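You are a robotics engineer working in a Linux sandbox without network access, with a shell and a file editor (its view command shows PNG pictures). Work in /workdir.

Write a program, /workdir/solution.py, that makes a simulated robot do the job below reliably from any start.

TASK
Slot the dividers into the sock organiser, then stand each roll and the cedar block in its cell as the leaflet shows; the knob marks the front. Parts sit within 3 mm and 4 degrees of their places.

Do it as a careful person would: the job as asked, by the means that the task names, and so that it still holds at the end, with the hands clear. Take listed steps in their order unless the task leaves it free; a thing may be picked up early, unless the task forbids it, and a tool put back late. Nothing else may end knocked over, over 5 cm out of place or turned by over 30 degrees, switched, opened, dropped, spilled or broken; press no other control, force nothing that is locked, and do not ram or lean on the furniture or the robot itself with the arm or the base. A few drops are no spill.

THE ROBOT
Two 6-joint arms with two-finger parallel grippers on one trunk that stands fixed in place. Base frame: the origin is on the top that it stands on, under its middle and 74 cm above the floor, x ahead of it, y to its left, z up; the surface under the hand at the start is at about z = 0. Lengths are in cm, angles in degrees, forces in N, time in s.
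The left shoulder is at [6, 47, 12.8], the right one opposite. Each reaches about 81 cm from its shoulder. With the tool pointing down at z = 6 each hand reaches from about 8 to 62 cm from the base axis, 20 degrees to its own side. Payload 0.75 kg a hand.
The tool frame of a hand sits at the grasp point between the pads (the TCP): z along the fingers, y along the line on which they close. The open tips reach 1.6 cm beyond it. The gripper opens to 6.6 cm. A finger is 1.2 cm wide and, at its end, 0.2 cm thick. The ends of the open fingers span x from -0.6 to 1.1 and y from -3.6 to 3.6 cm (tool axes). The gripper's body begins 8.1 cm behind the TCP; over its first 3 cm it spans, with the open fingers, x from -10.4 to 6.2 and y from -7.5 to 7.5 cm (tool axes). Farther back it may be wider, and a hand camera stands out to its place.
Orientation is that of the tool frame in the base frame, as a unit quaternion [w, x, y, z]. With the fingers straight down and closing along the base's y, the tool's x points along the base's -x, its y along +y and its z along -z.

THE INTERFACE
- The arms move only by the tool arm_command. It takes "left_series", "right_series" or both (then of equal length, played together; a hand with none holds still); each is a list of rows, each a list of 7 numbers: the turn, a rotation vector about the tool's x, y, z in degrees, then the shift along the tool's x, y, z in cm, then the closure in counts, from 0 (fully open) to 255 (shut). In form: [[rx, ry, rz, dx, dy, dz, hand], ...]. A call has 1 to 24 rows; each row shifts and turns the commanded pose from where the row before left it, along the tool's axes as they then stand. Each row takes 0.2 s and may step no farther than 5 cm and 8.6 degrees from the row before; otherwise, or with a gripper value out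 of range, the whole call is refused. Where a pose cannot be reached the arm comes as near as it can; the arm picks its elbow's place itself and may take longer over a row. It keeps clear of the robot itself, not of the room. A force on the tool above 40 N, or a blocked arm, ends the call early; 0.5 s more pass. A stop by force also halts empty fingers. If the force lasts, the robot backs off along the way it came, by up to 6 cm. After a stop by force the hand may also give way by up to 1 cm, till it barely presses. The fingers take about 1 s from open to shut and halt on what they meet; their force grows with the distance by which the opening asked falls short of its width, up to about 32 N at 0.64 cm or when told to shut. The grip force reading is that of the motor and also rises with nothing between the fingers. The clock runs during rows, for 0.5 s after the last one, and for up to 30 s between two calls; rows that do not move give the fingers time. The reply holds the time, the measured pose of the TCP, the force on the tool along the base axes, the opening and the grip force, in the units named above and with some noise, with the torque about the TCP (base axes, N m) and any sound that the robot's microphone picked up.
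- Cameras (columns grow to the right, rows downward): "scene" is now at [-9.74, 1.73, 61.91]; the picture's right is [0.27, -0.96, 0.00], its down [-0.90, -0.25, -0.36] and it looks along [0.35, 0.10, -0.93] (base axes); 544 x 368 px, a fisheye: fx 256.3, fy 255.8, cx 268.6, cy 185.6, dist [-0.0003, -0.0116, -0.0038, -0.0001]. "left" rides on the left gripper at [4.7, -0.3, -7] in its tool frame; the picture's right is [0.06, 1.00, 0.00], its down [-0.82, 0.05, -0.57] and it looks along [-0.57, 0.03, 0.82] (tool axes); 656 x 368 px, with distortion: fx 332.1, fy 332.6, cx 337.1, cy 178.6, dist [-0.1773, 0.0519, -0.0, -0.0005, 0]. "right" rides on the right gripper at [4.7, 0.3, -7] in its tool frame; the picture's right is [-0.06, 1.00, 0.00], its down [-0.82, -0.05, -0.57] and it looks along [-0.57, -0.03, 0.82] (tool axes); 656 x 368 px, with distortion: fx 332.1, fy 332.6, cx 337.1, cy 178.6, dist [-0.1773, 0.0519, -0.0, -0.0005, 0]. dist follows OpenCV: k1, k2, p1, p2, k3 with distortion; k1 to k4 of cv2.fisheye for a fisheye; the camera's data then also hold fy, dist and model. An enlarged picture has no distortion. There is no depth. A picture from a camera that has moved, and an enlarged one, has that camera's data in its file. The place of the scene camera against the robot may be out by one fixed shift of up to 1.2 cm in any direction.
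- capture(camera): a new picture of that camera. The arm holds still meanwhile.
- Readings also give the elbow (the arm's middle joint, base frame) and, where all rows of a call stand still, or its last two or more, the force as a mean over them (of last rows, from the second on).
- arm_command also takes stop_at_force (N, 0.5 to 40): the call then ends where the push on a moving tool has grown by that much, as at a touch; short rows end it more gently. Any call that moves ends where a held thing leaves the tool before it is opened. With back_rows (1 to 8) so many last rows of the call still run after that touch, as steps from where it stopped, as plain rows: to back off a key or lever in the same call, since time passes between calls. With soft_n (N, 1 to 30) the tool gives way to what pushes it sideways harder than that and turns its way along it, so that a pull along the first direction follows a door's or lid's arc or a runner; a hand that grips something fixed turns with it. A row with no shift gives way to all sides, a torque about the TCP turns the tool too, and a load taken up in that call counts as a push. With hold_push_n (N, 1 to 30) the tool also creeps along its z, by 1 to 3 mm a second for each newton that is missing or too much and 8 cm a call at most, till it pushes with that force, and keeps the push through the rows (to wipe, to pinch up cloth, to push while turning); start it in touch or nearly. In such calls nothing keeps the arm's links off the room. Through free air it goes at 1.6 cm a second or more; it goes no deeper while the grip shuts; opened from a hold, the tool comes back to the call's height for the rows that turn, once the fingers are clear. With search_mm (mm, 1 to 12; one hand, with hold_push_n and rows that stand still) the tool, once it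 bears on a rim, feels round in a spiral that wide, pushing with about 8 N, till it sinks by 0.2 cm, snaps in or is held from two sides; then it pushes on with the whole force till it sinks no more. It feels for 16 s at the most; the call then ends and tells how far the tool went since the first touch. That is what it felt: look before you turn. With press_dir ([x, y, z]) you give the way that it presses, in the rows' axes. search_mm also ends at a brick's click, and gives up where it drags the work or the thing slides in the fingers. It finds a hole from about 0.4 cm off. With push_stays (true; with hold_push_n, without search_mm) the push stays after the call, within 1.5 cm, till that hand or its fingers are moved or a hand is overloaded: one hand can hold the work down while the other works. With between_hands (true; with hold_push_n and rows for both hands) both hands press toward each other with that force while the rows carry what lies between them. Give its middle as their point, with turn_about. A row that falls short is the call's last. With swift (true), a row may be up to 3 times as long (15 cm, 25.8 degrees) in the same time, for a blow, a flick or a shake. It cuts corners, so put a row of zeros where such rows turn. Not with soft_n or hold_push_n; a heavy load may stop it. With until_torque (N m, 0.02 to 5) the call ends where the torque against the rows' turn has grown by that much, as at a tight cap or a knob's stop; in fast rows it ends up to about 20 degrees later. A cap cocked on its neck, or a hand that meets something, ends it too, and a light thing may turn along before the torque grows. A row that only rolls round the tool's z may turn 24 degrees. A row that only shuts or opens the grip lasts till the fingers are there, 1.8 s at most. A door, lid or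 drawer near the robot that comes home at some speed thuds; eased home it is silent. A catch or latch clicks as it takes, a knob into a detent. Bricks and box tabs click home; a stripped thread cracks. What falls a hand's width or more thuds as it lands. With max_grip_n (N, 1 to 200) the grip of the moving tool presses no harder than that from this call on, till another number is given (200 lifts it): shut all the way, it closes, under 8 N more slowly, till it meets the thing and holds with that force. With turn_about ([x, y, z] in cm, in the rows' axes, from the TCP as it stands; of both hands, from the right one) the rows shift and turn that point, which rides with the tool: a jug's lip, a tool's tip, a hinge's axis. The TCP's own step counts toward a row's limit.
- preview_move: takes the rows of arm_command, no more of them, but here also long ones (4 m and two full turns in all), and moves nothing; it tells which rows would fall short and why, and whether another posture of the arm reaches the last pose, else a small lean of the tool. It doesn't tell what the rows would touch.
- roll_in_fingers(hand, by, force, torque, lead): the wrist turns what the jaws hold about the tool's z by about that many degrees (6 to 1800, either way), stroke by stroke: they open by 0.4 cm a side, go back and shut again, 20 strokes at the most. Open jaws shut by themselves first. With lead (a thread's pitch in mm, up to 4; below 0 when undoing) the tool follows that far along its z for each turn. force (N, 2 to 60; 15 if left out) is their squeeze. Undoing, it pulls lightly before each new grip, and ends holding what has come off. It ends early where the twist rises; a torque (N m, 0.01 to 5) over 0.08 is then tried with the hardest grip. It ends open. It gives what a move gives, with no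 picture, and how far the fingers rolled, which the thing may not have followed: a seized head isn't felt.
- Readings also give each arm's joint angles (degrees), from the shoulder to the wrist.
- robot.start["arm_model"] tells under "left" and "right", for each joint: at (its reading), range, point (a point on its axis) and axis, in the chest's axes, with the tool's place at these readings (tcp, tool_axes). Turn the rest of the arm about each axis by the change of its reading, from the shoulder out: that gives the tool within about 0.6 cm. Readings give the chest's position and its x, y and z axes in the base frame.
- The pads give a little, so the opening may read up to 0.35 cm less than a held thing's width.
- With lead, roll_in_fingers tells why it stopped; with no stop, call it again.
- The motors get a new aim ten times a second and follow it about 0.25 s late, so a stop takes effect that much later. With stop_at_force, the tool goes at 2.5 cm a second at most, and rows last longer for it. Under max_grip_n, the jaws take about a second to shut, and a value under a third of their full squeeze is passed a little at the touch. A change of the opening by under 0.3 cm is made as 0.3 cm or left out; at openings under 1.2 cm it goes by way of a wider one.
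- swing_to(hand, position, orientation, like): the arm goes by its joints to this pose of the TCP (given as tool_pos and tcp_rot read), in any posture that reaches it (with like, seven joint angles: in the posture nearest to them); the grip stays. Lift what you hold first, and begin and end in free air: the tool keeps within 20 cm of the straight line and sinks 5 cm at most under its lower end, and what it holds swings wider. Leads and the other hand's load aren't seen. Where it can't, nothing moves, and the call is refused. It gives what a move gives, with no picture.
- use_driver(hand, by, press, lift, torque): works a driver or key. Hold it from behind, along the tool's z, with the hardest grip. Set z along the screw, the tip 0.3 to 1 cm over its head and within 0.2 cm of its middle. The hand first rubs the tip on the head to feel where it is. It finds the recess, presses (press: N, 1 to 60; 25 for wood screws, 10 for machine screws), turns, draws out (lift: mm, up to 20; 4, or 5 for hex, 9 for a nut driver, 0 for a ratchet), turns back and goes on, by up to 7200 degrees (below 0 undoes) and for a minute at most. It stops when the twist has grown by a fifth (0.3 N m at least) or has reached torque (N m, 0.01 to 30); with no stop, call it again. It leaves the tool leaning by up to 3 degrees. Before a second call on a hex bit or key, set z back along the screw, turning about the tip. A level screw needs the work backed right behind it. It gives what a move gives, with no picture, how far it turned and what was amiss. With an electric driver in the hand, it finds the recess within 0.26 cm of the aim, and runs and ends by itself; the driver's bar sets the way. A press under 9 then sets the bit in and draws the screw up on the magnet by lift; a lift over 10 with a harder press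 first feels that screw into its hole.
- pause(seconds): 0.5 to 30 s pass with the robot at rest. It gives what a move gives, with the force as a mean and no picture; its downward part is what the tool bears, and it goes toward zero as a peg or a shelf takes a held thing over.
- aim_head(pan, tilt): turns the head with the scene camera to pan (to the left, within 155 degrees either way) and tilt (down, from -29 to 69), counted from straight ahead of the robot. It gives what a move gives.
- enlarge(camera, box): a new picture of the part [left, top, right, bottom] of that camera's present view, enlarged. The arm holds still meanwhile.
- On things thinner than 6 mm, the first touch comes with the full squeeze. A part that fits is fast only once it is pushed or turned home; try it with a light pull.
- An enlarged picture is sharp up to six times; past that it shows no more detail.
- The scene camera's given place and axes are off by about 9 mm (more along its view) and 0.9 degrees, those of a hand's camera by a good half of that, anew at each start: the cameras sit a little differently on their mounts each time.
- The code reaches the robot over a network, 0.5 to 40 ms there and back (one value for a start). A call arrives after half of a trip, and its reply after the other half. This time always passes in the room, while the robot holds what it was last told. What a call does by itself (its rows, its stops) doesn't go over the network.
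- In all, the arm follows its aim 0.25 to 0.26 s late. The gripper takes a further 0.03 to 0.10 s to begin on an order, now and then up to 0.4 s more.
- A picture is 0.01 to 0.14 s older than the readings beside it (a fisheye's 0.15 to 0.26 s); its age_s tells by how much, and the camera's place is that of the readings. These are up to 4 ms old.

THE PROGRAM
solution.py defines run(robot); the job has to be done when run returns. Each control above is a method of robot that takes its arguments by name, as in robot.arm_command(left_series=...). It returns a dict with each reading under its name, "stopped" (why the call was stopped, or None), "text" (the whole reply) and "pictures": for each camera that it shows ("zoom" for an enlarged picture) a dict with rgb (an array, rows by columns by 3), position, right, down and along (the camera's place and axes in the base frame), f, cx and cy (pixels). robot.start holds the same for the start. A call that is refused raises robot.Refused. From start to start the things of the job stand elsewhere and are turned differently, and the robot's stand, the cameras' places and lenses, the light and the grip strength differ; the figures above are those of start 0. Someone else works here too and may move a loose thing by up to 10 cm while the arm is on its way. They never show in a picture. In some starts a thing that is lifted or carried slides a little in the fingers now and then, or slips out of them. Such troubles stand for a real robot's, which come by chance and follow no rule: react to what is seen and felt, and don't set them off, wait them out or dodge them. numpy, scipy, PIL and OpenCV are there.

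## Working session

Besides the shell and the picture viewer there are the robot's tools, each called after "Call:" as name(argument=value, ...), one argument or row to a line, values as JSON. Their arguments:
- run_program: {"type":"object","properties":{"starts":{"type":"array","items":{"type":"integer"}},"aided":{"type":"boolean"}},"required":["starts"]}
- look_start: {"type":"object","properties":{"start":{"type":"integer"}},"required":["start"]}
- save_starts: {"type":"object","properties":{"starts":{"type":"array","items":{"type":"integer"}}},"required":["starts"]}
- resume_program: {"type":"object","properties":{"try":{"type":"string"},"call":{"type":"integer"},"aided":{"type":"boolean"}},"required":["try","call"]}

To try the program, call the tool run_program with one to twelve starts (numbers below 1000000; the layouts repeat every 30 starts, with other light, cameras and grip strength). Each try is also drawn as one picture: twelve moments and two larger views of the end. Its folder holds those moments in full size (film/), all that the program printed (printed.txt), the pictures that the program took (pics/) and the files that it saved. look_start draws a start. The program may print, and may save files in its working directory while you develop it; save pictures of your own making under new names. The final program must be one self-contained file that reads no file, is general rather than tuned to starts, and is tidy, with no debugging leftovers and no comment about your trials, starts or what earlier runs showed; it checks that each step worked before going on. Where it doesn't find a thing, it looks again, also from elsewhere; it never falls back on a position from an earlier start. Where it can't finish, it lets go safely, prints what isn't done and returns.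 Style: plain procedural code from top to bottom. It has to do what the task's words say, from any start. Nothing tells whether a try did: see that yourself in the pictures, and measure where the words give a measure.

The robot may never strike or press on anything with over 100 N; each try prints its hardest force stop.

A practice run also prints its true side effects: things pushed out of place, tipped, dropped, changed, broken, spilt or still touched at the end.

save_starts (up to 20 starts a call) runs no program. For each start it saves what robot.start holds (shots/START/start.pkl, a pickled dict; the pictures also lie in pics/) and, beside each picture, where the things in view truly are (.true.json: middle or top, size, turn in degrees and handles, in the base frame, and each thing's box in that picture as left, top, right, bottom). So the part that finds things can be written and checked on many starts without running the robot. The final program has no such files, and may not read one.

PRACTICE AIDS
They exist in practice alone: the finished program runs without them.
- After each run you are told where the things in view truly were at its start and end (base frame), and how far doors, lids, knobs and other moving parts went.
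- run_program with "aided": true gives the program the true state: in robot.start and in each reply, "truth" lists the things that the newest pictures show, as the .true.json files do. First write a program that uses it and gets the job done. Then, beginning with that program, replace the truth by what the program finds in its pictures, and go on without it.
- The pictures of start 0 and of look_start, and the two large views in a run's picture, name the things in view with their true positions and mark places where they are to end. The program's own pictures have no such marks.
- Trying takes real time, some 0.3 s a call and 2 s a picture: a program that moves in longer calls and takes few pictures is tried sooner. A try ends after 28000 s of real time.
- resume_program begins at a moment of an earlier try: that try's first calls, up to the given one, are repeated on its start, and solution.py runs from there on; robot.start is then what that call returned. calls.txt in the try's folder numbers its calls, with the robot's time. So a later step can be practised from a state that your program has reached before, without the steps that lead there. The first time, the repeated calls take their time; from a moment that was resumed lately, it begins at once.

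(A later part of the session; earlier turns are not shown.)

```bash
cd /workdir && python dev/sum2.py 028 2>&1 | tail -30 && wc -l src/*.py
```

```text
## 028_start32 ['Done: all dividers and rolls are in their places.', 'cpu 72 wall 464'] [0.19 0.17 0.16 0.15] transfers 17
   494 green r al0.0 ti10 -> 30 None False green est [-6.48 10.55  4.39] lean 0.1 err [-0.01 -0.05 -0.01] tilt 0
## 028_start49 ['Done: all dividers and rolls are in their places.', 'cpu 68 wall 439'] [0.26 0.25 0.19 0.16] transfers 15
## 028_start62 ['Done: all dividers and rolls are in their places.', 'cpu 69 wall 451'] [0.2  0.16 0.16 0.12] transfers 16
## 028_start92 ['Done: all dividers and rolls are in their places.', 'cpu 71 wall 469'] [0.14 0.12 0.1  0.1 ] transfers 16
   229 short r al0.0 ti0 -> 86 None True short est [0.   0.   3.28] lean 0.0 err [-0.12 -0.1  -0.02] tilt 0
   69 src/00_head.py
   61 src/10_geometry.py
  190 src/20_arm.py
  170 src/30_shapes.py
  155 src/40_fit.py
  296 src/50_look.py
   42 src/55_leaflet.py
   93 src/60_plan.py
  212 src/70_act.py
  120 src/90_run.py
 1408 total
```

```bash
cd /workdir && cat src/00_head.py src/10_geometry.py src/20_arm.py src/30_shapes.py
```

```text
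"""Slots the dividers into the sock organiser and stands the rolls in their cells.

Lengths are in cm, angles in degrees, poses are 4 x 4 matrices.
"""
import cv2
import numpy as np
from scipy.ndimage import binary_fill_holes, binary_opening
from scipy.optimize import linear_sum_assignment
from scipy.signal import fftconvolve
from scipy.spatial import ConvexHull
from scipy.spatial.transform import Rotation

HANDS = ('left', 'right')
OTHER = dict(zip(HANDS, HANDS[::-1]))
JOINTS = [0, 1, 3, 4, 5, 6]
ARM_LENGTH, ELBOW_ROOM = 59.8, 2.0
FRICTION = np.array([0.14, 0.85, 0.45, 0.3, 0.25, 0.25])
SAG = np.array([0, 0, -0.4, 0, 0.1, 0])
STEERING = np.array([0.6, 0.6, 0.6, 2, 2, 2])
ARM_ERRORS = np.array([0.9, 0.5, 0.5, 2.5, 1.5, 2.5, *[0.12] * 3, *[0.4] * 3, *[0.6] * 3, *[0.06] * 3, *[0.15] * 3])
OPENING = 6.6
TIP = np.array([0.28, 0, 1.7])
FINGER = np.array([[0.78, 0, 1.7], [-0.22, 0, 1.7], [-2.3, 0.58, -4], [0.78, 0.17, 1.7], [1.51, 1.8, -2],
                   [-1, 3, -4], [2.1, 0.3, -4]])
KNUCKLE = np.array([[x, y, z] for x, z in ((1.7, -2.8), (2.2, -4), (1.5, -8), (-2.5, -8), (-1, -3)) for y in (0.9, 3.2)])
CAMERA_BODY = np.array([[x, y, z] for x, z in ((2.6, -8.5), (6.8, -5.5), (8.5, -8), (4.3, -11)) for y in (-3, 3)])

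INSIDE = (10.0, 14.0)
WALL, FLOOR, RIM, RIM_SHIFT = 1.0, 0.78, 5.8, 0.05
PANEL = (1.37, 15.25, 8.72)
LONG_SLOTS = (-10 / 3, 10 / 3)
SHORT_SLOTS = (-7.0, 0.0, 7.0)
BOARD, BOARD_HEIGHT = 0.4, 5.0
CLEAR = 10.2
SEEN = 0.35
RELAY_COST = 6
UNREACHABLE = 'no hand can reach it'

# Heights of a divider's middle at which it meets the rims, and at which a short one rests astride the long ones.
ON_RIMS, ASTRIDE = 8.28, 5.78
GATES = {'long': (ON_RIMS,), 'short': (ON_RIMS, ASTRIDE)}

# Radius, height and rounding of the rims.
SOCK, TIE, CEDAR = (2.53, 7.2, 0.95), (2.5, 7.6, 0.85), (2.32, 7.0, 0.35)
SPIRAL_PITCH, SPIRAL_RADIUS, SPIRAL_DEPTH = 0.56, 1.85, 0.15

BRIGHT, DARK = (0.4, 0.4, 0.3), (-0.4, -0.4, -0.3)
CREAM, LILAC, WOOD = (1.2, 0.6, -0.9), (0.4, 0, 0.7), (1.0, 0, -0.9)

# Colours are logarithms of lightness, red to green and blue to green, against the organiser's grey floor.
# Drawn colours are against the leaflet's paper.
# A tint weighs red, green and blue so that the thing stands out from what lies round it.
ROLLS = {
    'white': {'size': SOCK, 'colour': (0.1, 0.02, -0.09), 'drawn': (-0.4, 0, -0.05), 'tint': (0.9, 0.4, -0.3)},
    'black': {'size': SOCK, 'colour': (-1.05, 0, -0.02), 'drawn': (-0.76, 0, 0), 'tint': DARK},
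    'yellow': {'size': SOCK, 'colour': (-0.35, 0.21, -0.81), 'drawn': (-0.86, 0.2, -0.75), 'tint': (0.4, 0.6, -1)},
    'green': {'size': SOCK, 'colour': (-0.6, -0.34, -0.38), 'drawn': (-1.14, -0.43, -0.37), 'tint': (-0.5, 1.3, -0.9)},
    'cedar': {'size': CEDAR, 'colour': (-0.75, 0.42, -0.3), 'drawn': (-1.13, 0.41, -0.2), 'tint': (1, -0.7, -0.3)},
    'purple': {'size': TIE, 'colour': (-0.6, 0.29, 0.5), 'drawn': (-1.14, 0.23, 0.51), 'tint': (0.4, -1.4, 1)},
    'red': {'size': TIE, 'colour': (-0.65, 0.78, -0.03), 'drawn': (-1.2, 0.75, 0.05), 'tint': (1, -1, 0)},
}
CONTENTS = ('white', 'white', 'black', 'black', 'yellow', 'green', 'cedar', 'purple', 'red')
EMPTY_CELL = (-0.73, -0.02, 0.04)
WOOD_COLOUR = (-0.7, 0.33, -0.6)
PATCHES = (((33, 33), (23, 18)), ((33, 0), (23, 16)), ((33, -33), (23, 18)))
HEAD_POSES = ((0, 58), (0, 50), (25, 58), (-25, 58))
PARKED = {'left': (32, 40, 24), 'right': (34, -38, 24)}


# ---------------------------------------------------------------- frames

def turn(vector):
    """Rotation matrix of a rotation vector in degrees."""
    return cv2.Rodrigues(np.radians(np.asarray(vector, float)))[0]


def turn_vector(rotation):
    return Rotation.from_matrix(rotation).as_rotvec(degrees=True)


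def frame(place=(0, 0, 0), rotation=np.eye(3)):
    pose = np.eye(4)
    pose[:3, :3] = rotation
    pose[:3, 3] = place
    return pose


def level(x, y, z, yaw=0.0):
    return frame((x, y, z), turn((0, 0, yaw)))


def inverse(pose):
    return np.linalg.inv(pose)


def apply(pose, points):
    return np.asarray(points, float) @ pose[:3, :3].T + pose[:3, 3]


def nudge(pose, step):
    """Shift a pose and turn it about its own origin, both in base axes."""
    return frame(pose[:3, 3] + step[:3], turn(turn_vector(turn(step[3:]) @ pose[:3, :3])))


def raised(pose, height):
    return frame(pose[:3, 3] + (0, 0, height), pose[:3, :3])


def offset(pose, other):
    """The nudge that takes other to pose."""
    return np.r_[pose[:3, 3] - other[:3, 3], turn_vector(pose[:3, :3] @ other[:3, :3].T)]


def apart(pose, other):
    return np.linalg.norm(pose[:2, 3] - other[:2, 3])


def yaw_of(pose):
    return np.degrees(np.arctan2(pose[1, 0], pose[0, 0]))


def lean_of(pose):
    return np.degrees(np.arccos(np.clip(pose[2, 2], -1, 1)))


def tool_turn(yaw, tilt=0.0):
    """Fingers down, camera looking toward yaw; a tilt swings the fingers that way."""
    return turn((0, 0, yaw)) @ np.diag([-1.0, 1.0, -1.0]) @ turn((0, -tilt, 0))


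# ---------------------------------------------------------------- the arms

def make_arm(start, hand):
    """An arm's kinematics, and a model of how its true pose differs from its readings.

    The error holds joint offsets, a tool offset, a shift of the base and a remainder that changes with posture.
    """
    model, chest = start['arm_model'][hand], np.array(start['chest position'])
    w, x, y, z = start[hand + '_tcp_rot']
    tool = frame(start[hand + '_tool_pos'], Rotation.from_quat([x, y, z, w]).as_matrix())
    arm = {'name': hand, 'at': np.array(model['at'])[JOINTS], 'range': np.array(model['range'])[JOINTS],
           'points': np.array(model['point'])[JOINTS] + chest, 'axes': unit(np.array(model['axis'])[JOINTS]),
           'tool': frame(model['tcp'] + chest, turn(turn_vector(np.array(model['tool_axes']).T))),
           'error': np.zeros(len(ARM_ERRORS)), 'doubt': np.diag(ARM_ERRORS ** 2),
           'closure': 0, 'held': None, 'mount': inverse(tool) @ camera_pose(start['pictures'][hand])}
    arm['camera'] = {'carrier': arm}
    return arm


def forward(arm, angles):
    """Tool pose, its change per degree of each joint, and the joints' places."""
    rotation, shift = np.eye(3), np.zeros(3)
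    axes, points = np.zeros((6, 3)), np.zeros((6, 3))
    for j in range(6):
        axes[j] = rotation @ arm['axes'][j]
        points[j] = rotation @ arm['points'][j] + shift
        rotation = rotation @ turn(arm['axes'][j] * (angles[j] - arm['at'][j]))
        shift = points[j] - rotation @ arm['points'][j]
    pose = frame(shift, rotation) @ arm['tool']
    return pose, np.vstack([np.radians(np.cross(axes, pose[:3, 3] - points).T), axes.T]), points


def true_pose(arm, angles):
    """Where the tool truly is at these readings, and how that changes with the error model."""
    joints, tool, base, rest = np.split(arm['error'], (6, 12, 15))
    pose, rates, _ = forward(arm, angles + joints)
    pose = nudge(pose @ nudge(np.eye(4), tool), rest + np.r_[base, 0, 0, 0])
    return pose, np.hstack([rates, np.kron(np.eye(2), pose[:3, :3]), np.eye(6, 3), np.eye(6)])


def solve_joints(arm, pose):
    """Joint readings that truly give a tool pose, elbow up, or None if it is out of reach."""
    joints, tool, base, rest = np.split(arm['error'], (6, 12, 15))
    pose = nudge(pose, -rest - np.r_[base, 0, 0, 0]) @ inverse(nudge(np.eye(4), tool))
    wrist = apply(pose, apply(inverse(arm['tool']), arm['points'][4])) - arm['points'][1]
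    if np.linalg.norm(wrist) > ARM_LENGTH:
        return None
    angles = np.array([np.degrees(np.arctan2(wrist[1], wrist[0])) * arm['axes'][0, 2], 10, 80, 0, 80, 0.0])
    angles[5] = yaw_of(inverse(forward(arm, angles)[0]) @ pose) * np.sign(arm['axes'][5] @ arm['tool'][:3, 2])
    for _ in range(30):
        now, rates, _ = forward(arm, angles)
        miss = offset(pose, now)
        if np.abs(miss).max() < 1e-3:
            angles -= joints
            return angles if ((angles > arm['range'][:, 0] + 3) & (angles < arm['range'][:, 1] - 3)).all() else None
        step = np.linalg.solve(rates.T @ rates + 1e-5 * np.eye(6), rates.T @ miss)
        angles += step * min(1, 25 / np.abs(step).max())
        angles[2] = max(angles[2], arm['range'][2, 0] + 14)
    return None


def set_angles(arm, angles):
    """Move the arm's model, with its camera and what it holds, to these readings."""
    kept = np.r_[np.ones(15), np.full(6, 0.97 * np.exp(-np.linalg.norm(angles - arm.get('angles', angles)) / 20))]
    arm['error'] = arm['error'] * kept
    arm['doubt'] = arm['doubt'] * np.outer(kept, kept) + np.diag((1 - kept ** 2) * ARM_ERRORS ** 2)
    arm['angles'], arm['pose'] = angles, true_pose(arm, angles)[0]
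    arm['camera']['pose'] = arm['pose'] @ arm['mount']
    if arm['held']:
        arm['held']['pose'] = arm['pose'] @ arm['held']['grip']


def take_readings(state, reply):
    """Update both arms from a reply; the position reading refines the coarser joint angles."""
    for hand in HANDS:
        arm = state[hand]
        angles = np.array(reply[hand + '_joint angles'], float)[JOINTS]
        pose, rates, joints = forward(arm, angles)
        miss = np.array(reply[hand + '_tool_pos']) - pose[:3, 3]
        set_angles(arm, angles + rates[:3].T @ np.linalg.solve(rates[:3] @ rates[:3].T + 0.003 * np.eye(3), miss))
        arm['width'], arm['force'] = reply[hand + '_gripper_width'], np.array(reply[hand + '_ft_force'])
        arm['shape'] = arm_shape(arm['width'], apply(inverse(pose), joints))
        arm.setdefault('aim', arm['angles'])


def drive(state, arm, aims, pace=3.0, **options):
    """Send the arm's aim through joint postures, the TCP on straight lines; tells why it stopped, if it did."""
    rows, last = [], forward(arm, arm['aim'])[0]
    for aim in aims:
        begin, end = last[:3, 3], forward(arm, aim)[0][:3, 3]
        count = int(max(np.linalg.norm(end - begin) / pace, np.linalg.norm(aim - arm['aim']) / min(5, 2.5 * pace))) + 1
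        for share in np.arange(1, count + 1) / count:
            rotation = forward(arm, arm['aim'] + share * (aim - arm['aim']))[0][:3, :3]
            pose = frame(begin + share * (end - begin), rotation)
            step, last = inverse(last) @ pose, pose
            rows.append([*turn_vector(step[:3, :3]).tolist(), *step[:3, 3].tolist(), arm['closure']])
        arm['aim'] = aim
    for first in range(0, len(rows), 24):
        reply = state['robot'].arm_command(**{arm['name'] + '_series': rows[first:first + 24]}, **options)
        take_readings(state, reply)
        if reply['stopped']:
            arm['aim'] = arm['angles']
            return reply['stopped']
    return None


def set_opening(state, arm, width, **options):
    arm['closure'] = int(np.clip(round(255 * (1 - width / OPENING)), 0, 255))
    return drive(state, arm, [arm['aim']], **options)


def move(state, arm, poses, pace=3.0):
    """Go through tool poses, leading each joint by its friction; where they end shows how the aim has drifted."""
    aims, before = [], arm['angles']
    for pose in poses:
        angles = solve_joints(arm, pose)
        if angles is None:
            return 'out of reach'
        sense, before = np.clip(2 * (angles - before), -1, 1), angles
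        aims.append(angles + SAG + FRICTION * sense)
    stopped = drive(state, arm, aims + aims[-1:], pace)
    if not stopped:
        arm['aim'] = arm['aim'] + 0.4 * sense ** 2 * np.clip(arm['angles'] - before, -1, 1)
    return stopped


def lower(state, arm, pose, step, tolerance=0.3):
    """Go down to a pose in steps that steer over it; ends early where the tool bears on something."""
    lag, waits = 0.0, 0
    while waits < 7 and lag < (0.5 if arm['force'][2] > 8.5 else 1.8):
        miss, height = offset(pose, arm['pose']), arm['pose'][2, 3]
        down = miss[2] > -0.12
        astray = np.hypot(*miss[:2]) > (tolerance if down else 0.3) or np.linalg.norm(miss[3:]) > 2
        if down and not astray:
            return
        drop = 0 if down or astray else min(step, 0.05 - miss[2])
        change = np.clip(0.7 * miss, -STEERING, STEERING)
        change[2] = -drop
        aim = arm['aim'] + np.linalg.solve(true_pose(arm, arm['angles'])[1][:, :6], change)
        if drive(state, arm, [aim, aim]):
            return
        lag, waits = max(0, lag + drop - height + arm['pose'][2, 3]), waits + (drop == 0)


def can_hold(arm, angles):
    """Whether there is such a posture, and its elbow stays clear of a wall beside the robot."""
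    return angles is not None and abs(forward(arm, angles)[2][2, 1]) - abs(arm['points'][1, 1]) < ELBOW_ROOM


def in_reach(arm, pose):
    """A pose, shifted toward the shoulder or away from it as far as it takes for the arm to hold it."""
    inward = unit((arm['points'][1] - pose[:3, 3]) * (1, 1, 0))
    ways = (frame(pose[:3, 3] + inward * length, pose[:3, :3]) for length in sorted(np.arange(-20, 20, 0.25), key=abs))
    return next((way for way in ways if can_hold(arm, solve_joints(arm, way))), pose)


def way_between(arm, begin, end):
    """Poses from one to another, along the straight line where the arm can hold them."""
    first, last = solve_joints(arm, begin), solve_joints(arm, end)
    if first is None or last is None:
        return [begin, end]
    shares = np.linspace(0, 1, 2 + int(apart(begin, end) / 5))
    return [in_reach(arm, frame(begin[:3, 3] + share * (end - begin)[:3, 3],
                                true_pose(arm, first + share * (last - first))[0][:3, :3])) for share in shares]


def lift(state, arm, height):
    """Go straight up; the joints' friction is turned round first, so that the tool doesn't swerve."""
    return move(state, arm, [in_reach(arm, raised(arm['pose'], share)) for share in (0.4, height / 2, height)], 1.5)


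def lifted(pose, points, height=CLEAR):
    """A tool pose, raised till some points that ride with it clear all that stands on the table."""
    return raised(pose, max(0, height - apply(pose, points)[:, 2].min()))


def travel(state, arm, pose):
    """Up, over everything, and down to a pose."""
    held = arm['held']
    points = apply(held['grip'], held['shape']['corners']) if held else [TIP]
    return move(state, arm, way_between(arm, *(in_reach(arm, lifted(end, points)) for end in (arm['pose'], pose))) + [pose])


def park(state, arm):
    pose = frame(PARKED[arm['name']], tool_turn(0))
    if np.linalg.norm(offset(pose, arm['pose'])[:3]) > 3:
        low, high = (in_reach(arm, lifted(arm['pose'], [TIP], height)) for height in (CLEAR, CLEAR + 5))
        move(state, arm, [low] + way_between(arm, high, pose))


# ---------------------------------------------------------------- shapes

def solid(corners):
    """Face planes of the convex hull of some points."""
    return np.unique(ConvexHull(corners).equations.round(6), axis=0)


def box_corners(low, high):
    return np.array([[x, y, z] for x in (low[0], high[0]) for y in (low[1], high[1]) for z in (low[2], high[2])])


def within(solids, points):
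    return np.any([(points @ planes[:, :3].T + planes[:, 3]).max(axis=1) < 0 for planes in solids], axis=0)


def edge_rows(start, end, *traits):
    """Points along an edge, each with the edge's direction and other traits."""
    length = np.linalg.norm(end - start)
    count = max(1, round(length / 0.5))
    return [[start + (end - start) * (i + 0.5) / count, (end - start) / length, *traits] for i in range(count)]


def block_shape(boxes):
    """The solids and outer edges of a thing made of (low, high, tint) boxes."""
    solids = [solid(box_corners(low, high)) for low, high, _ in boxes]
    rows = []
    for low, high, tint in boxes:
        middle, half = np.add(low, high) / 2, np.subtract(high, low) / 2
        for axis in range(3):
            along, one, two = np.roll(np.eye(3), -axis, axis=0)
            for face, other in ((one, two), (one, -two), (-one, two), (-one, -two)):
                centre = middle + (face + other) * half
                rows += edge_rows(centre - along * half, centre + along * half, face, other, tint)
    rows = np.array(rows)
    points, one, two = rows[:, 0], 0.05 * rows[:, 2], 0.05 * rows[:, 3]
    flush = within(solids, points + one - two) ^ within(solids, points - one + two)
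    corner = within(solids, points + one + two)
    return {'solids': solids, 'edges': rows[flush == corner], 'corners': np.vstack([box_corners(*b[:2]) for b in boxes])}


def organiser_shape():
    """Origin under the middle of the inside; x runs from the knob to the back."""
    front, back, wide = RIM_SHIFT - INSIDE[0], RIM_SHIFT + INSIDE[0], INSIDE[1]
    boxes = [((front, -wide - WALL, 0), (back + WALL, wide + WALL, FLOOR), (0, 0, 0)),
             ((back, -wide, FLOOR), (back + WALL, wide, RIM), CREAM),
             ((front - PANEL[0], -PANEL[1], 0), (front, PANEL[1], PANEL[2]), LILAC),
             ((front - 4, -1.3, 3), (front - PANEL[0], 1.3, 5.8), (0, 0, 0))]
    for side in (-wide - WALL, wide):
        boxes.append(((front, side, FLOOR), (back + WALL, side + WALL, RIM), CREAM))
    for side in (-wide, wide - 0.5):
        for x in LONG_SLOTS:
            for rib in (x - 0.68, x + 0.23):
                boxes.append(((rib, side, FLOOR), (rib + 0.45, side + 0.5, RIM - 0.2), BRIGHT))
    shape = block_shape(boxes)
    edges = shape['edges']
    rib_tops = (np.abs(edges[:, 0, 2] - RIM + 0.2) < 0.01) & (np.abs(edges[:, 1, 2]) < 0.5)
    shape['edges'] = edges[edges[:, 4].any(axis=1) & ~rib_tops]
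    return shape


def divider_shape(length, notches, side):
    """Origin in the middle; x runs along it, and the notches open toward z on that side."""
    thick, high = BOARD / 2, BOARD_HEIGHT / 2
    cuts = np.r_[-length / 2, np.add.outer(notches, (-0.24, 0.24)).ravel(), length / 2].reshape(-1, 2)
    boxes = [((-length / 2, -thick, min(0, -side * high)), (length / 2, thick, max(0, -side * high)), WOOD)]
    boxes += [((a, -thick, min(0, side * high)), (b, thick, max(0, side * high)), WOOD) for a, b in cuts]
    probes = np.array([[x, 0, 1.5] for x in np.linspace(1 - length / 2, length / 2 - 1, 8)])
    return {**block_shape(boxes), 'height': BOARD_HEIGHT, 'probes': probes, 'colour': WOOD_COLOUR,
            'width': BOARD, 'approach': 2.4, 'release': 1.6}


def roll_shape(kind):
    """Origin in the middle, z along the axis."""
    (radius, height, rounding), colour, tint = (ROLLS[kind][trait] for trait in ('size', 'colour', 'tint'))
    around = np.radians(np.arange(0, 360, 22.5))
    corners = np.array([[radius * np.cos(a), radius * np.sin(a), z] for a in around for z in (-height / 2, height / 2)])
    return {'solids': [solid(corners * 0.96)], 'corners': corners, 'radius': radius, 'height': height,
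            'rounding': rounding, 'slack': 0.035, 'tint': tint, 'probes': corners[1::4] * (0.6, 0.6, 0.8), 'colour': colour,
            'width': 2 * radius, 'approach': OPENING, 'release': 2 * radius + 0.8}


def arm_shape(width, joints):
    """The fingers' outlines as their own camera sees them, and the bulk of the arm, in the tool's frame."""
    cube = box_corners((-3, -3, -3), (3, 3, 3))
    solids = [solid(box_corners((-10.4, -7.5, -13), (3, 7.5, -8.1))), solid(CAMERA_BODY + (0.6, 0, -0.9))]
    solids += [solid(np.vstack([cube + a, cube + b])) for a, b in zip(joints[1:5], [*joints[2:5], (0, 0, -12)])]
    rows = []
    for side in (1, -1):
        corners = (FINGER + (0, width / 2, 0)) * (1, side, 1)
        for a, b in ((0, 1), (0, 1), (1, 2), (3, 4)):
            rows += edge_rows(corners[a], corners[b], unit(corners.mean(axis=0) - corners[a]), DARK)
        solids += [solid(corners), solid((KNUCKLE + (0, width / 2, 0)) * (1, side, 1))]
    return {'solids': solids, 'outline': np.array(rows)}


def unit(vectors):
    return vectors / np.maximum(np.linalg.norm(vectors, axis=-1, keepdims=True), 1e-9)


def roll_outline(shape, eye):
    """The silhouette of a cylinder with rounded rims."""
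    radius, half = shape['radius'] - shape['rounding'], shape['height'] / 2 - shape['rounding']
    bearing = np.arctan2(eye[1], eye[0])
    graze = np.arccos(min(1, shape['radius'] / max(np.hypot(*eye[:2]), 1e-6)))
    rim = np.radians(np.arange(0, 360, 12.0))
    around = np.r_[rim, rim, np.repeat((bearing - graze, bearing + graze), 12)]
    heights = np.r_[np.repeat((half, -half), len(rim)), np.tile(np.linspace(-half, half, 12), 2)]
    outward = np.c_[np.cos(around), np.sin(around), 0 * around]
    points = outward * radius + np.outer(heights, (0, 0, 1))
    on_rim = np.arange(len(around)) < 2 * len(rim)
    along = np.where(on_rim[:, None], np.cross((0, 0, 1), outward), (0, 0, 1))
    normals = unit(np.cross(along, eye - points))
    normals *= np.sign((normals * outward).sum(axis=1))[:, None]
    keep = np.where(on_rim, normals[:, 2] * heights >= 0, graze > 0)
    rows = np.stack([points + shape['rounding'] * normals, along, -normals, np.tile(shape['tint'], (len(points), 1))], axis=1)
    return rows[keep]


def spiral_outline(shape, phase, eye, focal):
    """Both flanks of the dark spiral on a roll's top, or nothing if a camera can't tell its turns apart."""
    radii = np.sqrt(np.linspace(0.25, SPIRAL_RADIUS ** 2, 40))[:, None]
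    around = 2 * np.pi * radii / SPIRAL_PITCH - phase
    outward = np.c_[np.cos(around), np.sin(around), 0 * around]
    points = outward * radii + (0, 0, shape['height'] / 2 - SPIRAL_DEPTH)
    along = unit(outward * SPIRAL_PITCH + 2 * np.pi * radii * np.cross((0, 0, 1), outward))
    tints = np.tile(DARK, (len(radii), 1)) * np.exp(-0.45 * shape['colour'][0])
    rows = np.vstack([np.stack([points - 0.05 * inward, along, inward, tints], axis=1) for inward in (outward, -outward)])
    sight = eye - points
    return rows if (SPIRAL_PITCH * focal * sight[:, 2] / (sight ** 2).sum(axis=1)).min() > 4.8 else rows[:0]


def outline(thing, view):
    """Edge points that face a view's camera: place, direction, the way into the face, and tint."""
    pose, shape = thing['pose'], thing['shape']
    eye = apply(inverse(pose), view['camera']['pose'][:3, 3])
    if 'phase' in thing:
        rows = np.vstack([roll_outline(shape, eye), spiral_outline(shape, thing['phase'], eye, view['f'])])
    elif 'radius' in shape:
        rows = roll_outline(shape, eye)
    elif 'outline' in shape:
        rows = shape['outline'].copy()
    else:
        points, along, one, two, tint = shape['edges'].transpose(1, 0, 2)
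        sight = unit(eye - points)
        facing = np.array([(sight * one).sum(axis=1), (sight * two).sum(axis=1)])
        upward = np.array([one @ pose[2, :3], two @ pose[2, :3]])
        crease = facing.min(axis=0) > 0.03
        first = np.where(crease, upward[0] > upward[1], facing[0] > facing[1])
        keep = np.where(crease, upward.max(axis=0) > 0.8, facing.max(axis=0) > 0.03)
        rows = np.stack([points, along, -np.where(first[:, None], two, one),
                         np.where(crease[:, None], BRIGHT, tint)], axis=1)[keep]
    rows[:, :3] = rows[:, :3] @ pose[:3, :3].T
    rows[:, 0] += pose[:3, 3]
    return rows


def hidden(eye, points, things, margin=-0.03):
    """Which points lie behind one of the things, grown by the margin."""
    covered = np.zeros(len(points), bool)
    for thing in things:
        local = inverse(thing['pose'])
        start, rays = apply(local, eye), (points - eye) @ local[:3, :3].T
        for planes in thing['shape']['solids']:
            closing = rays @ planes[:, :3].T + 1e-12
            meet = (margin - planes[:, 3] - planes[:, :3] @ start) / closing
            enter = np.where(closing < 0, meet, 0).max(axis=1, initial=0)
            covered |= (0 < enter) & (enter < np.where(closing > 0, meet, 1).min(axis=1, initial=1))
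    return covered
```

```bash
cd /workdir && cat src/40_fit.py src/50_look.py
```

```text
# ---------------------------------------------------------------- fitting shapes to pictures

def camera_pose(picture):
    axes = np.array([picture['right'], picture['down'], picture['along']]).T
    return frame(picture['position'], turn(turn_vector(axes)))


def project(picture, camera, points):
    """Pixels of world points; those far outside the field of view land off the picture."""
    local = (np.asarray(points, float) - camera[:3, 3]) @ camera[:3, :3]
    flat = local[..., :2] / np.maximum(local[..., 2:], 0.01)
    square = (flat ** 2).sum(axis=-1, keepdims=True) + 1e-12
    if picture.get('model') == 'fisheye':
        angle = np.arctan(np.sqrt(square))
        flat = flat * angle * np.polyval([*picture['dist'][::-1], 1], angle ** 2) / np.sqrt(square)
    elif 'dist' in picture:
        k1, k2, p1, p2, k3 = picture['dist']
        square = np.minimum(square, 3)
        flat = flat * (np.polyval([k3, k2, k1, 1], square) + 2 * flat @ [[p2], [p1]]) + square * (p2, p1)
    return flat * (picture['f'], picture.get('fy', picture['f'])) + (picture['cx'], picture['cy'])


def in_picture(picture, spots, border=3):
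    return ((spots > border) & (spots < np.array(picture['rgb'].shape[1::-1]) - 1 - border)).all(axis=-1)


def colours_at(picture, spots):
    if 'smooth' not in picture:
        picture['smooth'] = cv2.GaussianBlur(picture['rgb'].astype(np.float32), (0, 0), 0.7)
    spots = np.asarray(spots, np.float32)
    rows = spots.reshape(-1, spots.shape[-2], 2)
    found = cv2.remap(picture['smooth'], rows, None, cv2.INTER_CUBIC, borderMode=cv2.BORDER_REPLICATE)
    return found.reshape(*spots.shape[:-1], 3)


def edge_peaks(picture, spots, normals, tints, reach):
    """Offsets and strengths of the best few steps toward the tint along each normal."""
    step = 0.5 if reach < 12 else 1.0
    offsets = np.arange(-reach - 2, reach + 2.01, step)
    line = spots[:, None] + offsets[:, None] * normals[:, None]
    aside = (normals[:, ::-1] * (1, -1))[:, None]
    colours = sum(colours_at(picture, line + k * aside) for k in (-3, -1.5, 0, 1.5, 3)) / 5
    values, gap = (colours * tints[:, None]).sum(axis=2), round(1 / step)
    slope = values[:, 2 * gap:] - values[:, :-2 * gap]
    before, here, after = slope[:, :-2], slope[:, 1:-1], slope[:, 2:]
    contrast = here / (colours.mean(axis=2)[:, gap + 1:-gap - 1] + 30)
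    strength = np.where((here >= before) & (here > after), np.tanh(np.maximum(contrast - 0.02, 0) / 0.08), 0)
    places = offsets[gap + 1:-gap - 1] + 0.5 * step * (before - after) / np.minimum(before - 2 * here + after, -1e-6)
    best = np.argsort(-strength, axis=1)[:, :2 + int(reach / 8)]
    return np.take_along_axis(places, best, 1), np.take_along_axis(strength, best, 1)


def rides_on(body, carrier):
    return body is carrier or (body.get('carrier') is not None and rides_on(body['carrier'], carrier))


def visible_edges(view, thing, scenery):
    camera = view['camera']['pose']
    rows = outline(thing, view)
    rows = rows[in_picture(view, project(view, camera, rows[:, 0]))]
    others = [other for other in scenery if other is not thing]
    hands = [other for other in others if 'angles' in other and not rides_on(thing, other)]
    covered = hidden(camera[:3, 3], rows[:, 0] + 0.08 * rows[:, 2], others)
    if thing.get('kind') in ('organiser', 'long', 'short'):
        covered |= hidden(camera[:3, 3], rows[:, 0] + 0.08 * rows[:, 2], [thing])
    return rows[~(covered | hidden(camera[:3, 3], rows[:, 0], hands, 0.15))]


def measure_edges(view, thing, scenery, free, doubt):
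    """For a thing's visible edge points: their motion per free parameter, and the edges found near them."""
    camera = view['camera']['pose']
    points, along, inward, tints = visible_edges(view, thing, scenery).transpose(1, 0, 2)
    if len(points) == 0:
        return None
    spots = project(view, camera, points)
    motion = (project(view, camera, points[:, None] + 0.01 * np.eye(3)) - spots[:, None]) / 0.01
    normals = unit(np.einsum('ni,nij->nj', along, motion))[:, ::-1] * (1, -1)
    normals *= np.sign(np.einsum('ni,nij,nj->n', inward, motion, normals))[:, None]
    pull = np.einsum('nij,nj->ni', motion, normals)
    rates = []
    for body, spread in free:
        sign = int(rides_on(thing, body)) - int(rides_on(view['camera'], body))
        rates.append(sign * np.c_[pull, np.radians(np.cross(points - body['pose'][:3, 3], pull))] @ spread)
    rates = np.hstack(rates)
    noise = np.hypot(0.6, thing['shape'].get('slack', 0.015) * np.linalg.norm(pull, axis=1))
    reach = np.clip(np.max(3 * doubt * np.linalg.norm(rates, axis=1) + 4 * noise), 4, 100)
    places, strength = edge_peaks(view, spots, normals, tints, np.ceil(reach))
    padding = ((0, 0), (0, 14 - places.shape[1]))
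    return rates / noise[:, None], np.pad(places / noise[:, None], padding), np.pad(strength, padding)


def match_edges(rates, places, strength, cloud, origin, scales):
    """Let a cloud of guesses slide onto the nearest edges; gives them with their scores."""
    used = strength.any(axis=0)
    places, strength = places[:, used].astype(np.float32), strength[:, used].astype(np.float32)
    squares = (rates[:, :, None] * rates[:, None]).reshape(len(rates), -1)
    for scale in scales:
        miss = (places - (cloud @ rates.T).astype(np.float32)[..., None]) / np.float32(scale)
        pull = strength / (1 + miss * miss) ** 2
        weight = pull.sum(axis=2) * 0.3 / scale ** 2
        stiffness = (weight @ squares).reshape(-1, rates.shape[1], rates.shape[1]) + np.eye(rates.shape[1])
        force = ((pull * miss).sum(axis=2) * 0.3 / scale) @ rates - cloud - origin
        cloud = cloud + np.linalg.solve(stiffness, force[..., None])[..., 0]
    agreement = (strength / (1 + miss * miss)).max(axis=2, initial=0)
    return cloud, agreement, stiffness


def shift_bodies(bodies, free, change):
    for body, spread in free:
        motion = nudge(body['pose'], spread @ change[:spread.shape[1]]) @ inverse(body['pose'])
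        change = change[spread.shape[1]:]
        for other in bodies:
            if rides_on(other, body):
                other['pose'] = motion @ other['pose']


def fit(views, things, scenery, free, guesses=120):
    """Move the free bodies, each within its spread, till the things' edges lie on those in the views.

    Each thing gets 'seen', its count of edge points in view, and 'support', the share of them that were found.
    """
    bodies = list({id(b): b for b in [*scenery, *things, *(v['camera'] for v in views), *(b for b, _ in free)]}.values())
    count = sum(spread.shape[1] for _, spread in free)
    total, random = np.zeros(count), np.random.default_rng(0)
    for thing in things:
        thing['seen'], thing['support'] = 0, 0.0
    for doubt, tries in ((1, guesses), (0.25, guesses // 3), (0, 1), (0, 1)):
        parts = [(thing, measure_edges(view, thing, scenery, free, doubt)) for view in views for thing in things]
        parts = [(thing, part) for thing, part in parts if part is not None]
        if not parts:
            return np.eye(count)
        rates, places, strength = (np.vstack([part[i] for _, part in parts]) for i in range(3))
        cloud = np.zeros((1, count))
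        if tries > 1:
            some = random.permutation(len(rates))[:350]
            for doubt in (doubt, 0.7 * doubt):
                stir = random.normal(size=(tries, count)) * doubt * (random.random((tries, count)) < 0.8)
                cloud = cloud[:1] + stir * (np.arange(tries) > 0)[:, None]
                cloud, agreement, _ = match_edges(rates[some], places[some], strength[some], cloud, total, (8, 6, 4, 3, 2, 2))
                cloud = cloud[[np.argmax(agreement.sum(axis=1) - 0.7 * ((cloud + total) ** 2).sum(axis=1))]]
        cloud, agreement, stiffness = match_edges(rates, places, strength, cloud, total, (2.5, 2, 1.5, 1.5, 1.5))
        shift_bodies(bodies, free, cloud[0])
        total += cloud[0]
    owners = np.concatenate([[id(thing)] * len(part[0]) for thing, part in parts])
    for thing in things:
        mine = agreement[0, owners == id(thing)]
        thing['seen'], thing['support'] = len(mine), mine.sum() / max(len(mine), 1)
    return np.linalg.inv(stiffness[0])


def spread_of(shift, angle, axes=np.eye(3)):
    """Standard errors of a pose along and about the given axes."""
    return np.kron(np.eye(2), axes) * np.r_[np.broadcast_to(shift, 3), np.broadcast_to(angle, 3)]


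# ---------------------------------------------------------------- looking

def scenery_of(state):
    return [state['left'], state['right'], *(thing for thing in state['things'] if 'pose' in thing)]


def take_picture(state, name, points=None):
    """A camera's picture, or an enlarged one of the part that shows some points, with its camera attached."""
    robot = state['robot']
    camera = state['eye'] if name == 'scene' else state[name]['camera']
    if points is None:
        view = dict(robot.capture(camera=name)['pictures'][name])
    else:
        lens = robot.start['pictures'][name]
        spots, size = project(lens, camera['pose'], points), np.array(lens['rgb'].shape[1::-1])
        middle = np.clip((spots.min(axis=0) + spots.max(axis=0)) / 2, 20, size - 20)
        half = np.maximum(np.ptp(spots, axis=0) / 2 + 4, size[0] / 12)
        box = np.clip([middle - half, middle + half], 0, size).ravel().round()
        view = dict(robot.enlarge(camera=name, box=box.astype(int).tolist())['pictures']['zoom'])
    if name == 'scene':
        camera['pose'] = camera['correction'] @ camera_pose(view)
    view['camera'] = camera
    return view


def corners_of(things):
    return np.vstack([apply(thing['pose'], thing['shape']['corners']) for thing in things])


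def standing_spread(shift, angle):
    """The freedom of a thing that stays on its support."""
    return spread_of(shift, angle)[:, [0, 1, 5]]


def observe(state, views, things, free, guesses=80):
    """Fit things to views and learn from it where the hands truly are; tells whether the first thing and most others show."""
    arms = [arm for arm in (state[hand] for hand in HANDS)
            if any(rides_on(body, arm) for body in things + [view['camera'] for view in views])]
    before = [true_pose(arm, arm['angles']) for arm in arms]
    roots = [np.linalg.cholesky(rates @ arm['doubt'] @ rates.T) for arm, (_, rates) in zip(arms, before)]
    scenery = scenery_of(state)
    poses = [body['pose'] for body in scenery]
    centre_on_spiral(views, things[0], scenery)
    left = fit(views, things, scenery, list(zip(arms, roots)) + free, guesses)
    support = np.average([thing['support'] for thing in things], weights=[thing['seen'] + 1 for thing in things])
    shown = support > 0.45 - 0.12 * (len(things) < 3) and things[0]['support'] > 0.28
    for arm, (pose, rates), root, part in zip(arms, before, roots, (slice(0, 6), slice(6, 12))) if shown else []:
        gain = arm['doubt'] @ rates.T @ np.linalg.inv(root @ root.T)
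        arm['error'] = arm['error'] + gain @ offset(arm['pose'], pose)
        arm['doubt'] = arm['doubt'] - gain @ root @ (np.eye(6) - left[part, part]) @ root.T @ gain.T
        if arm['held']:
            arm['held']['grip'] = inverse(arm['pose']) @ arm['held']['pose']
    for body, pose in [] if shown else zip(scenery, poses):
        body['pose'] = pose
    for arm in arms:
        set_angles(arm, arm['angles'])
    return shown


def shows_spiral(view, thing, scenery):
    if thing['kind'] not in ROLLS or thing['kind'] == 'cedar':
        return False
    eye = view['camera']['pose'][:3, 3]
    points = apply(thing['pose'], spiral_outline(thing['shape'], 0, apply(inverse(thing['pose']), eye), view['f'])[:, 0])
    covered = hidden(eye, points, [other for other in scenery if other is not thing])
    return (in_picture(view, project(view, view['camera']['pose'], points)) & ~covered).sum() > 70


def centre_on_spiral(views, thing, scenery):
    """Shift a roll across its axis to where the spiral on its top shows best, and note how the spiral is turned."""
    for view in [view for view in views if shows_spiral(view, thing, scenery)][:1]:
        x, y = np.mgrid[-3.2:3.21:0.04, -3.2:3.21:0.04]
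        top = apply(thing['pose'], np.dstack([x, y, 0 * x + thing['shape']['height'] / 2 - SPIRAL_DEPTH]))
        light = np.log(colours_at(view, project(view, view['camera']['pose'], top)).mean(axis=2) + 20)
        lines = np.minimum(cv2.morphologyEx(light, cv2.MORPH_BLACKHAT, np.ones((7, 7))), 0.12)
        radius = np.hypot(x, y)
        wave = np.exp(1j * (2 * np.pi * radius / SPIRAL_PITCH - np.arctan2(y, x))) * (radius < SPIRAL_RADIUS)
        match = fftconvolve(lines - lines.mean(), wave[::-1, ::-1], 'same').ravel()
        best = np.argmax(np.abs(match) * (radius.ravel() < 1.3))
        thing['pose'] = thing['pose'] @ frame((x.flat[best], y.flat[best], 0))
        thing.setdefault('phase', np.angle(match[best]))


def slopes_of(view, blur):
    """The picture's colour gradients, relative to its local brightness."""
    if ('slopes', blur) not in view:
        smooth = cv2.GaussianBlur(view['rgb'].astype(np.float32), (0, 0), blur)
        slopes = np.stack(np.gradient(smooth, axis=(1, 0)), axis=2)
        view['slopes', blur] = slopes * (2.5 * blur / (smooth.mean(axis=2) + 30))[..., None, None]
    return view['slopes', blur]


def colour_code(rgb, grey):
    logs = np.log((rgb + 2) / (grey + 2))
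    return np.stack([logs.mean(axis=-1), logs[..., 0] - logs[..., 1], logs[..., 2] - logs[..., 1]], axis=-1)


def likeness(code, colour):
    return np.exp(-0.5 * (((code - colour) / (0.4, 0.12, 0.15)) ** 2).sum(axis=-1))


def pixels_at(view, image, points):
    """An image's values where points fall in a view, and which of them lie in it."""
    spots = project(view, view['camera']['pose'], points)
    inside = in_picture(view, spots)
    spots = (spots * inside[..., None]).round().astype(int)
    return image[spots[..., 1], spots[..., 0]], inside


def search(view, shape, poses, reach, step, grey=None):
    """Slide a shape over the table round each pose; gives the best poses, by outline and colour, with their scores."""
    camera = view['camera']['pose']
    grid = np.mgrid[-reach[0]:reach[0]:step, -reach[1]:reach[1]:step, 0:1].reshape(3, -1).T
    scale = view['f'] / np.linalg.norm(poses[0][:3, 3] - camera[:3, 3])
    slopes = slopes_of(view, max(0.8, round(0.6 * step * scale) / 2))
    if grey is not None:
        fitting = likeness(colour_code(cv2.blur(view['rgb'].astype(np.float32), (3, 3)), grey), shape['colour'])
    found = []
    for pose in poses:
        shifts, weights = grid, np.ones(len(grid))
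        if grey is not None:
            values, inside = pixels_at(view, fitting, apply(pose, shape['probes']) + grid[:, None])
            weights = np.minimum(2 * (values * inside).mean(axis=1), 1)
            shifts, weights = grid[weights > 0.5], weights[weights > 0.5]
        if len(shifts) == 0:
            continue
        trial = {'shape': shape, 'pose': pose}
        rows = outline(trial, view)
        if 'edges' in shape:
            rows = rows[~hidden(camera[:3, 3], rows[:, 0] + 0.08 * rows[:, 2], [trial])]
        points, along, inward, tints = rows[::1 + len(rows) // 120].transpose(1, 0, 2)
        middle = project(view, camera, points)
        normals = unit(project(view, camera, points + 0.01 * along) - middle)[:, ::-1] * (1, -1)
        normals *= np.sign(((project(view, camera, points + 0.01 * inward) - middle) * normals).sum(axis=1))[:, None]
        values, inside = pixels_at(view, slopes, points + shifts[:, None])
        contrast = np.einsum('snij,ni,nj->sn', values, normals, tints)
        scores = (np.tanh(np.maximum(contrast, 0) / 0.1) * inside).mean(axis=1) * weights
        for _ in range(25):
            best = np.argmax(scores)
            found.append((scores[best], frame(shifts[best]) @ pose))
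            scores[np.linalg.norm(shifts - shifts[best], axis=1) < 2] = 0
    return sorted(found, key=lambda candidate: -candidate[0])


def depth_in(points, thing):
    """How deep each point lies in a thing; below zero outside it."""
    local = apply(inverse(thing['pose']), points)
    return -np.min([(local @ planes[:, :3].T + planes[:, 3]).max(axis=1) for planes in thing['shape']['solids']], axis=0)


def table_view(state, middle, reach):
    """The scene camera's enlarged picture of a patch of the table."""
    return take_picture(state, 'scene', box_corners((*np.subtract(middle, reach), 0), (*np.add(middle, reach), 8)))


def set_pose(state, body, pose):
    """Put a body at a pose, with all that rides on it."""
    for thing in state['things']:
        if thing is not body and rides_on(thing, body):
            thing['pose'] = pose @ inverse(body['pose']) @ thing['pose']
    body['pose'] = pose


def learn_grey(state, view):
    """Take the organiser's bare floor as a camera's measure for colours."""
    floor = apply(state['organiser']['pose'], [[x, y, FLOOR] for x in range(-4, 7, 2) for y in range(-8, 9, 2)])
    colours, inside = pixels_at(view, view['rgb'], floor)
    inside &= ~hidden(view['camera']['pose'][:3, 3], floor + (0, 0, 0.1), scenery_of(state))
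    view['camera']['grey'] = np.median(colours[inside], axis=0)


def find_organiser(state):
    """Find the organiser and, the first time, the error of the scene camera by it."""
    organiser, eye = state['organiser'], state['eye']
    known, first = [organiser['pose']] if 'grey' in eye else [], 'grey' not in eye
    view = take_picture(state, 'scene')
    turned = [level(35, 0, 0, yaw) for yaw in range(-32, 33, 4)]
    for pose in known + [pose for _, pose in search(view, organiser['shape'], turned, (20, 25), 1.0)[:3]]:
        set_pose(state, organiser, pose)
        view = take_picture(state, 'scene', corners_of([organiser]))
        free = [(organiser, standing_spread(2, 4))] + [(eye, spread_of((0.6, 0.6, 1.2), 0.6, eye['pose'][:3, :3]))] * first
        fit([view], [organiser], scenery_of(state), free)
        if organiser['support'] > 0.55:
            if first:
                eye['correction'] = eye['pose'] @ inverse(camera_pose(view))
                state['backdrop'] = organiser['pose'] @ level(INSIDE[0] + WALL + 1.5, 0, 0)
                learn_grey(state, view)
            return True
    for pose in known:
        set_pose(state, organiser, pose)
    return False


def colour_match(state, views, thing):
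    """How well the colours agree with a thing where the views show it."""
    others, matches = [other for other in scenery_of(state) if other is not thing], []
    probes = apply(thing['pose'], thing['shape']['probes'])
    for view in views:
        colours, inside = pixels_at(view, cv2.blur(view['rgb'].astype(np.float32), (5, 5)), probes)
        inside &= ~hidden(view['camera']['pose'][:3, 3], probes, others, 0.1)
        matches += list(likeness(colour_code(colours[inside], view['camera']['grey']), thing['shape']['colour']))
    return np.mean(matches or [0])


def rate(state, views, thing):
    """Fit a standing thing to some views and tell how well it shows there, by its outline and a roll also by its colour."""
    centre_on_spiral(views, thing, scenery_of(state))
    fit(views, [thing], scenery_of(state), [(thing, standing_spread(0.3, 0.7))], 40)
    if thing['kind'] in ROLLS:
        return 1.2 * thing['support'] * min(1, 3 * colour_match(state, views, thing))
    return 0.85 * thing['support']


def resting_poses(thing, middle):
    """The ways in which a thing can stand on the table."""
    yaws = [0] if thing['kind'] in ROLLS else range(0, 180, 3)
    return [level(*middle, 0.4 + thing['shape']['height'] / 2, yaw) for yaw in yaws]


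def is_inside(state, pose):
    return (np.abs(apply(inverse(state['organiser']['pose']), pose[:3, 3])[:2]) < INSIDE).all()


def settled(state, thing, pose):
    """A pose, lifted onto the organiser's floor if it lies within its walls."""
    return raised(pose, FLOOR + thing['shape']['height'] / 2 - pose[2, 3]) if is_inside(state, pose) else pose


def is_free(state, thing, pose):
    """Whether a thing can be at a pose: in front of the backdrop, and not in another thing, though dividers may cross."""
    gaps = clearance(state, apply(pose, thing['shape']['probes']), thing)
    return (gaps < 0.5).sum() <= (0 if thing['kind'] in ROLLS else 2)


def likely_poses(state, views, lost):
    """Where lost things of a kind may stand: where views of the table suggest it, where they were last seen, or in slots."""
    thing, found, poses = lost[0], [], []
    for view, (middle, reach) in ((view, view['patch']) for view in views if 'patch' in view):
        found += search(view, thing['shape'], resting_poses(thing, middle), reach, 0.35, view['camera']['grey'])
    for _, pose in sorted(found, key=lambda candidate: -candidate[0])[:600]:
        pose = settled(state, thing, pose)
        if len(poses) < 4 + 3 * len(lost) and all(apart(pose, other) > 1.5 for other in poses) and is_free(state, thing, pose):
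            poses.append(pose)
    poses += [state['organiser']['pose'] @ place for place in slots_of(thing['kind'])]
    return poses + [other['last'] for other in lost if 'last' in other]


def find_things(state, views):
    """Look for the things without a pose; a pose at which a closer look has found nothing counts for less."""
    for kind in dict.fromkeys(thing['kind'] for thing in state['things'] if 'pose' not in thing):
        lost = [thing for thing in state['things'] if thing['kind'] == kind and 'pose' not in thing]
        trials = [{'kind': kind, 'shape': lost[0]['shape'], 'pose': pose} for pose in likely_poses(state, views, lost)]
        for trial in trials:
            rating = rate(state, views, trial)
            trial['rating'] = rating * 0.7 ** sum(apart(trial['pose'], pose) < 1.5 for pose in state['mirages'])
        for trial in sorted(trials, key=lambda trial: -trial['rating']):
            if lost and trial['rating'] > SEEN and is_free(state, trial, trial['pose']):
                lost.sort(key=lambda thing: apart(thing.get('last', trial['pose']), trial['pose']))
                lost.pop(0).update(trial)


def forget(thing):
    thing['last'] = thing['pose']
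    for trait in ('pose', 'phase', 'carrier', 'placed'):
        thing.pop(trait, None)


def hand_view(state, patch):
    """A picture of a patch of the table from high over it, by the nearer hand."""
    arm = state['left' if patch[0][1] > 0 else 'right']
    travel(state, arm, in_reach(arm, frame((patch[0][0] - 8, patch[0][1], 30), tool_turn(0, -15))))
    view = take_picture(state, arm['name'])
    view.update(camera={trait: arm['camera'][trait] for trait in ('pose', 'grey')}, patch=patch)
    park(state, arm)
    return view


def survey(state):
    """With the arms out of the way, find again whatever is no longer where it was; tells whether the organiser was found."""
    for hand in HANDS:
        park(state, state[hand])
    if not find_organiser(state):
        return False
    views = [take_picture(state, 'scene', corners_of([state['organiser']]))]
    views += [{**table_view(state, *patch), 'patch': patch} for patch in PATCHES]
    for thing in [thing for thing in state['things'][1:] if 'pose' in thing]:
        before = thing['pose']
        if rate(state, views, thing) < (SEEN if thing.get('placed') else 0.5):
            forget(thing)
        elif thing.get('placed') and thing['kind'] not in ROLLS:
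            play = apply(inverse(before), thing['pose'][:3, 3])[1] if thing['kind'] == 'short' else 0
            thing['pose'] = before @ frame((0, play, 0))
    find_things(state, views)
    return True
```

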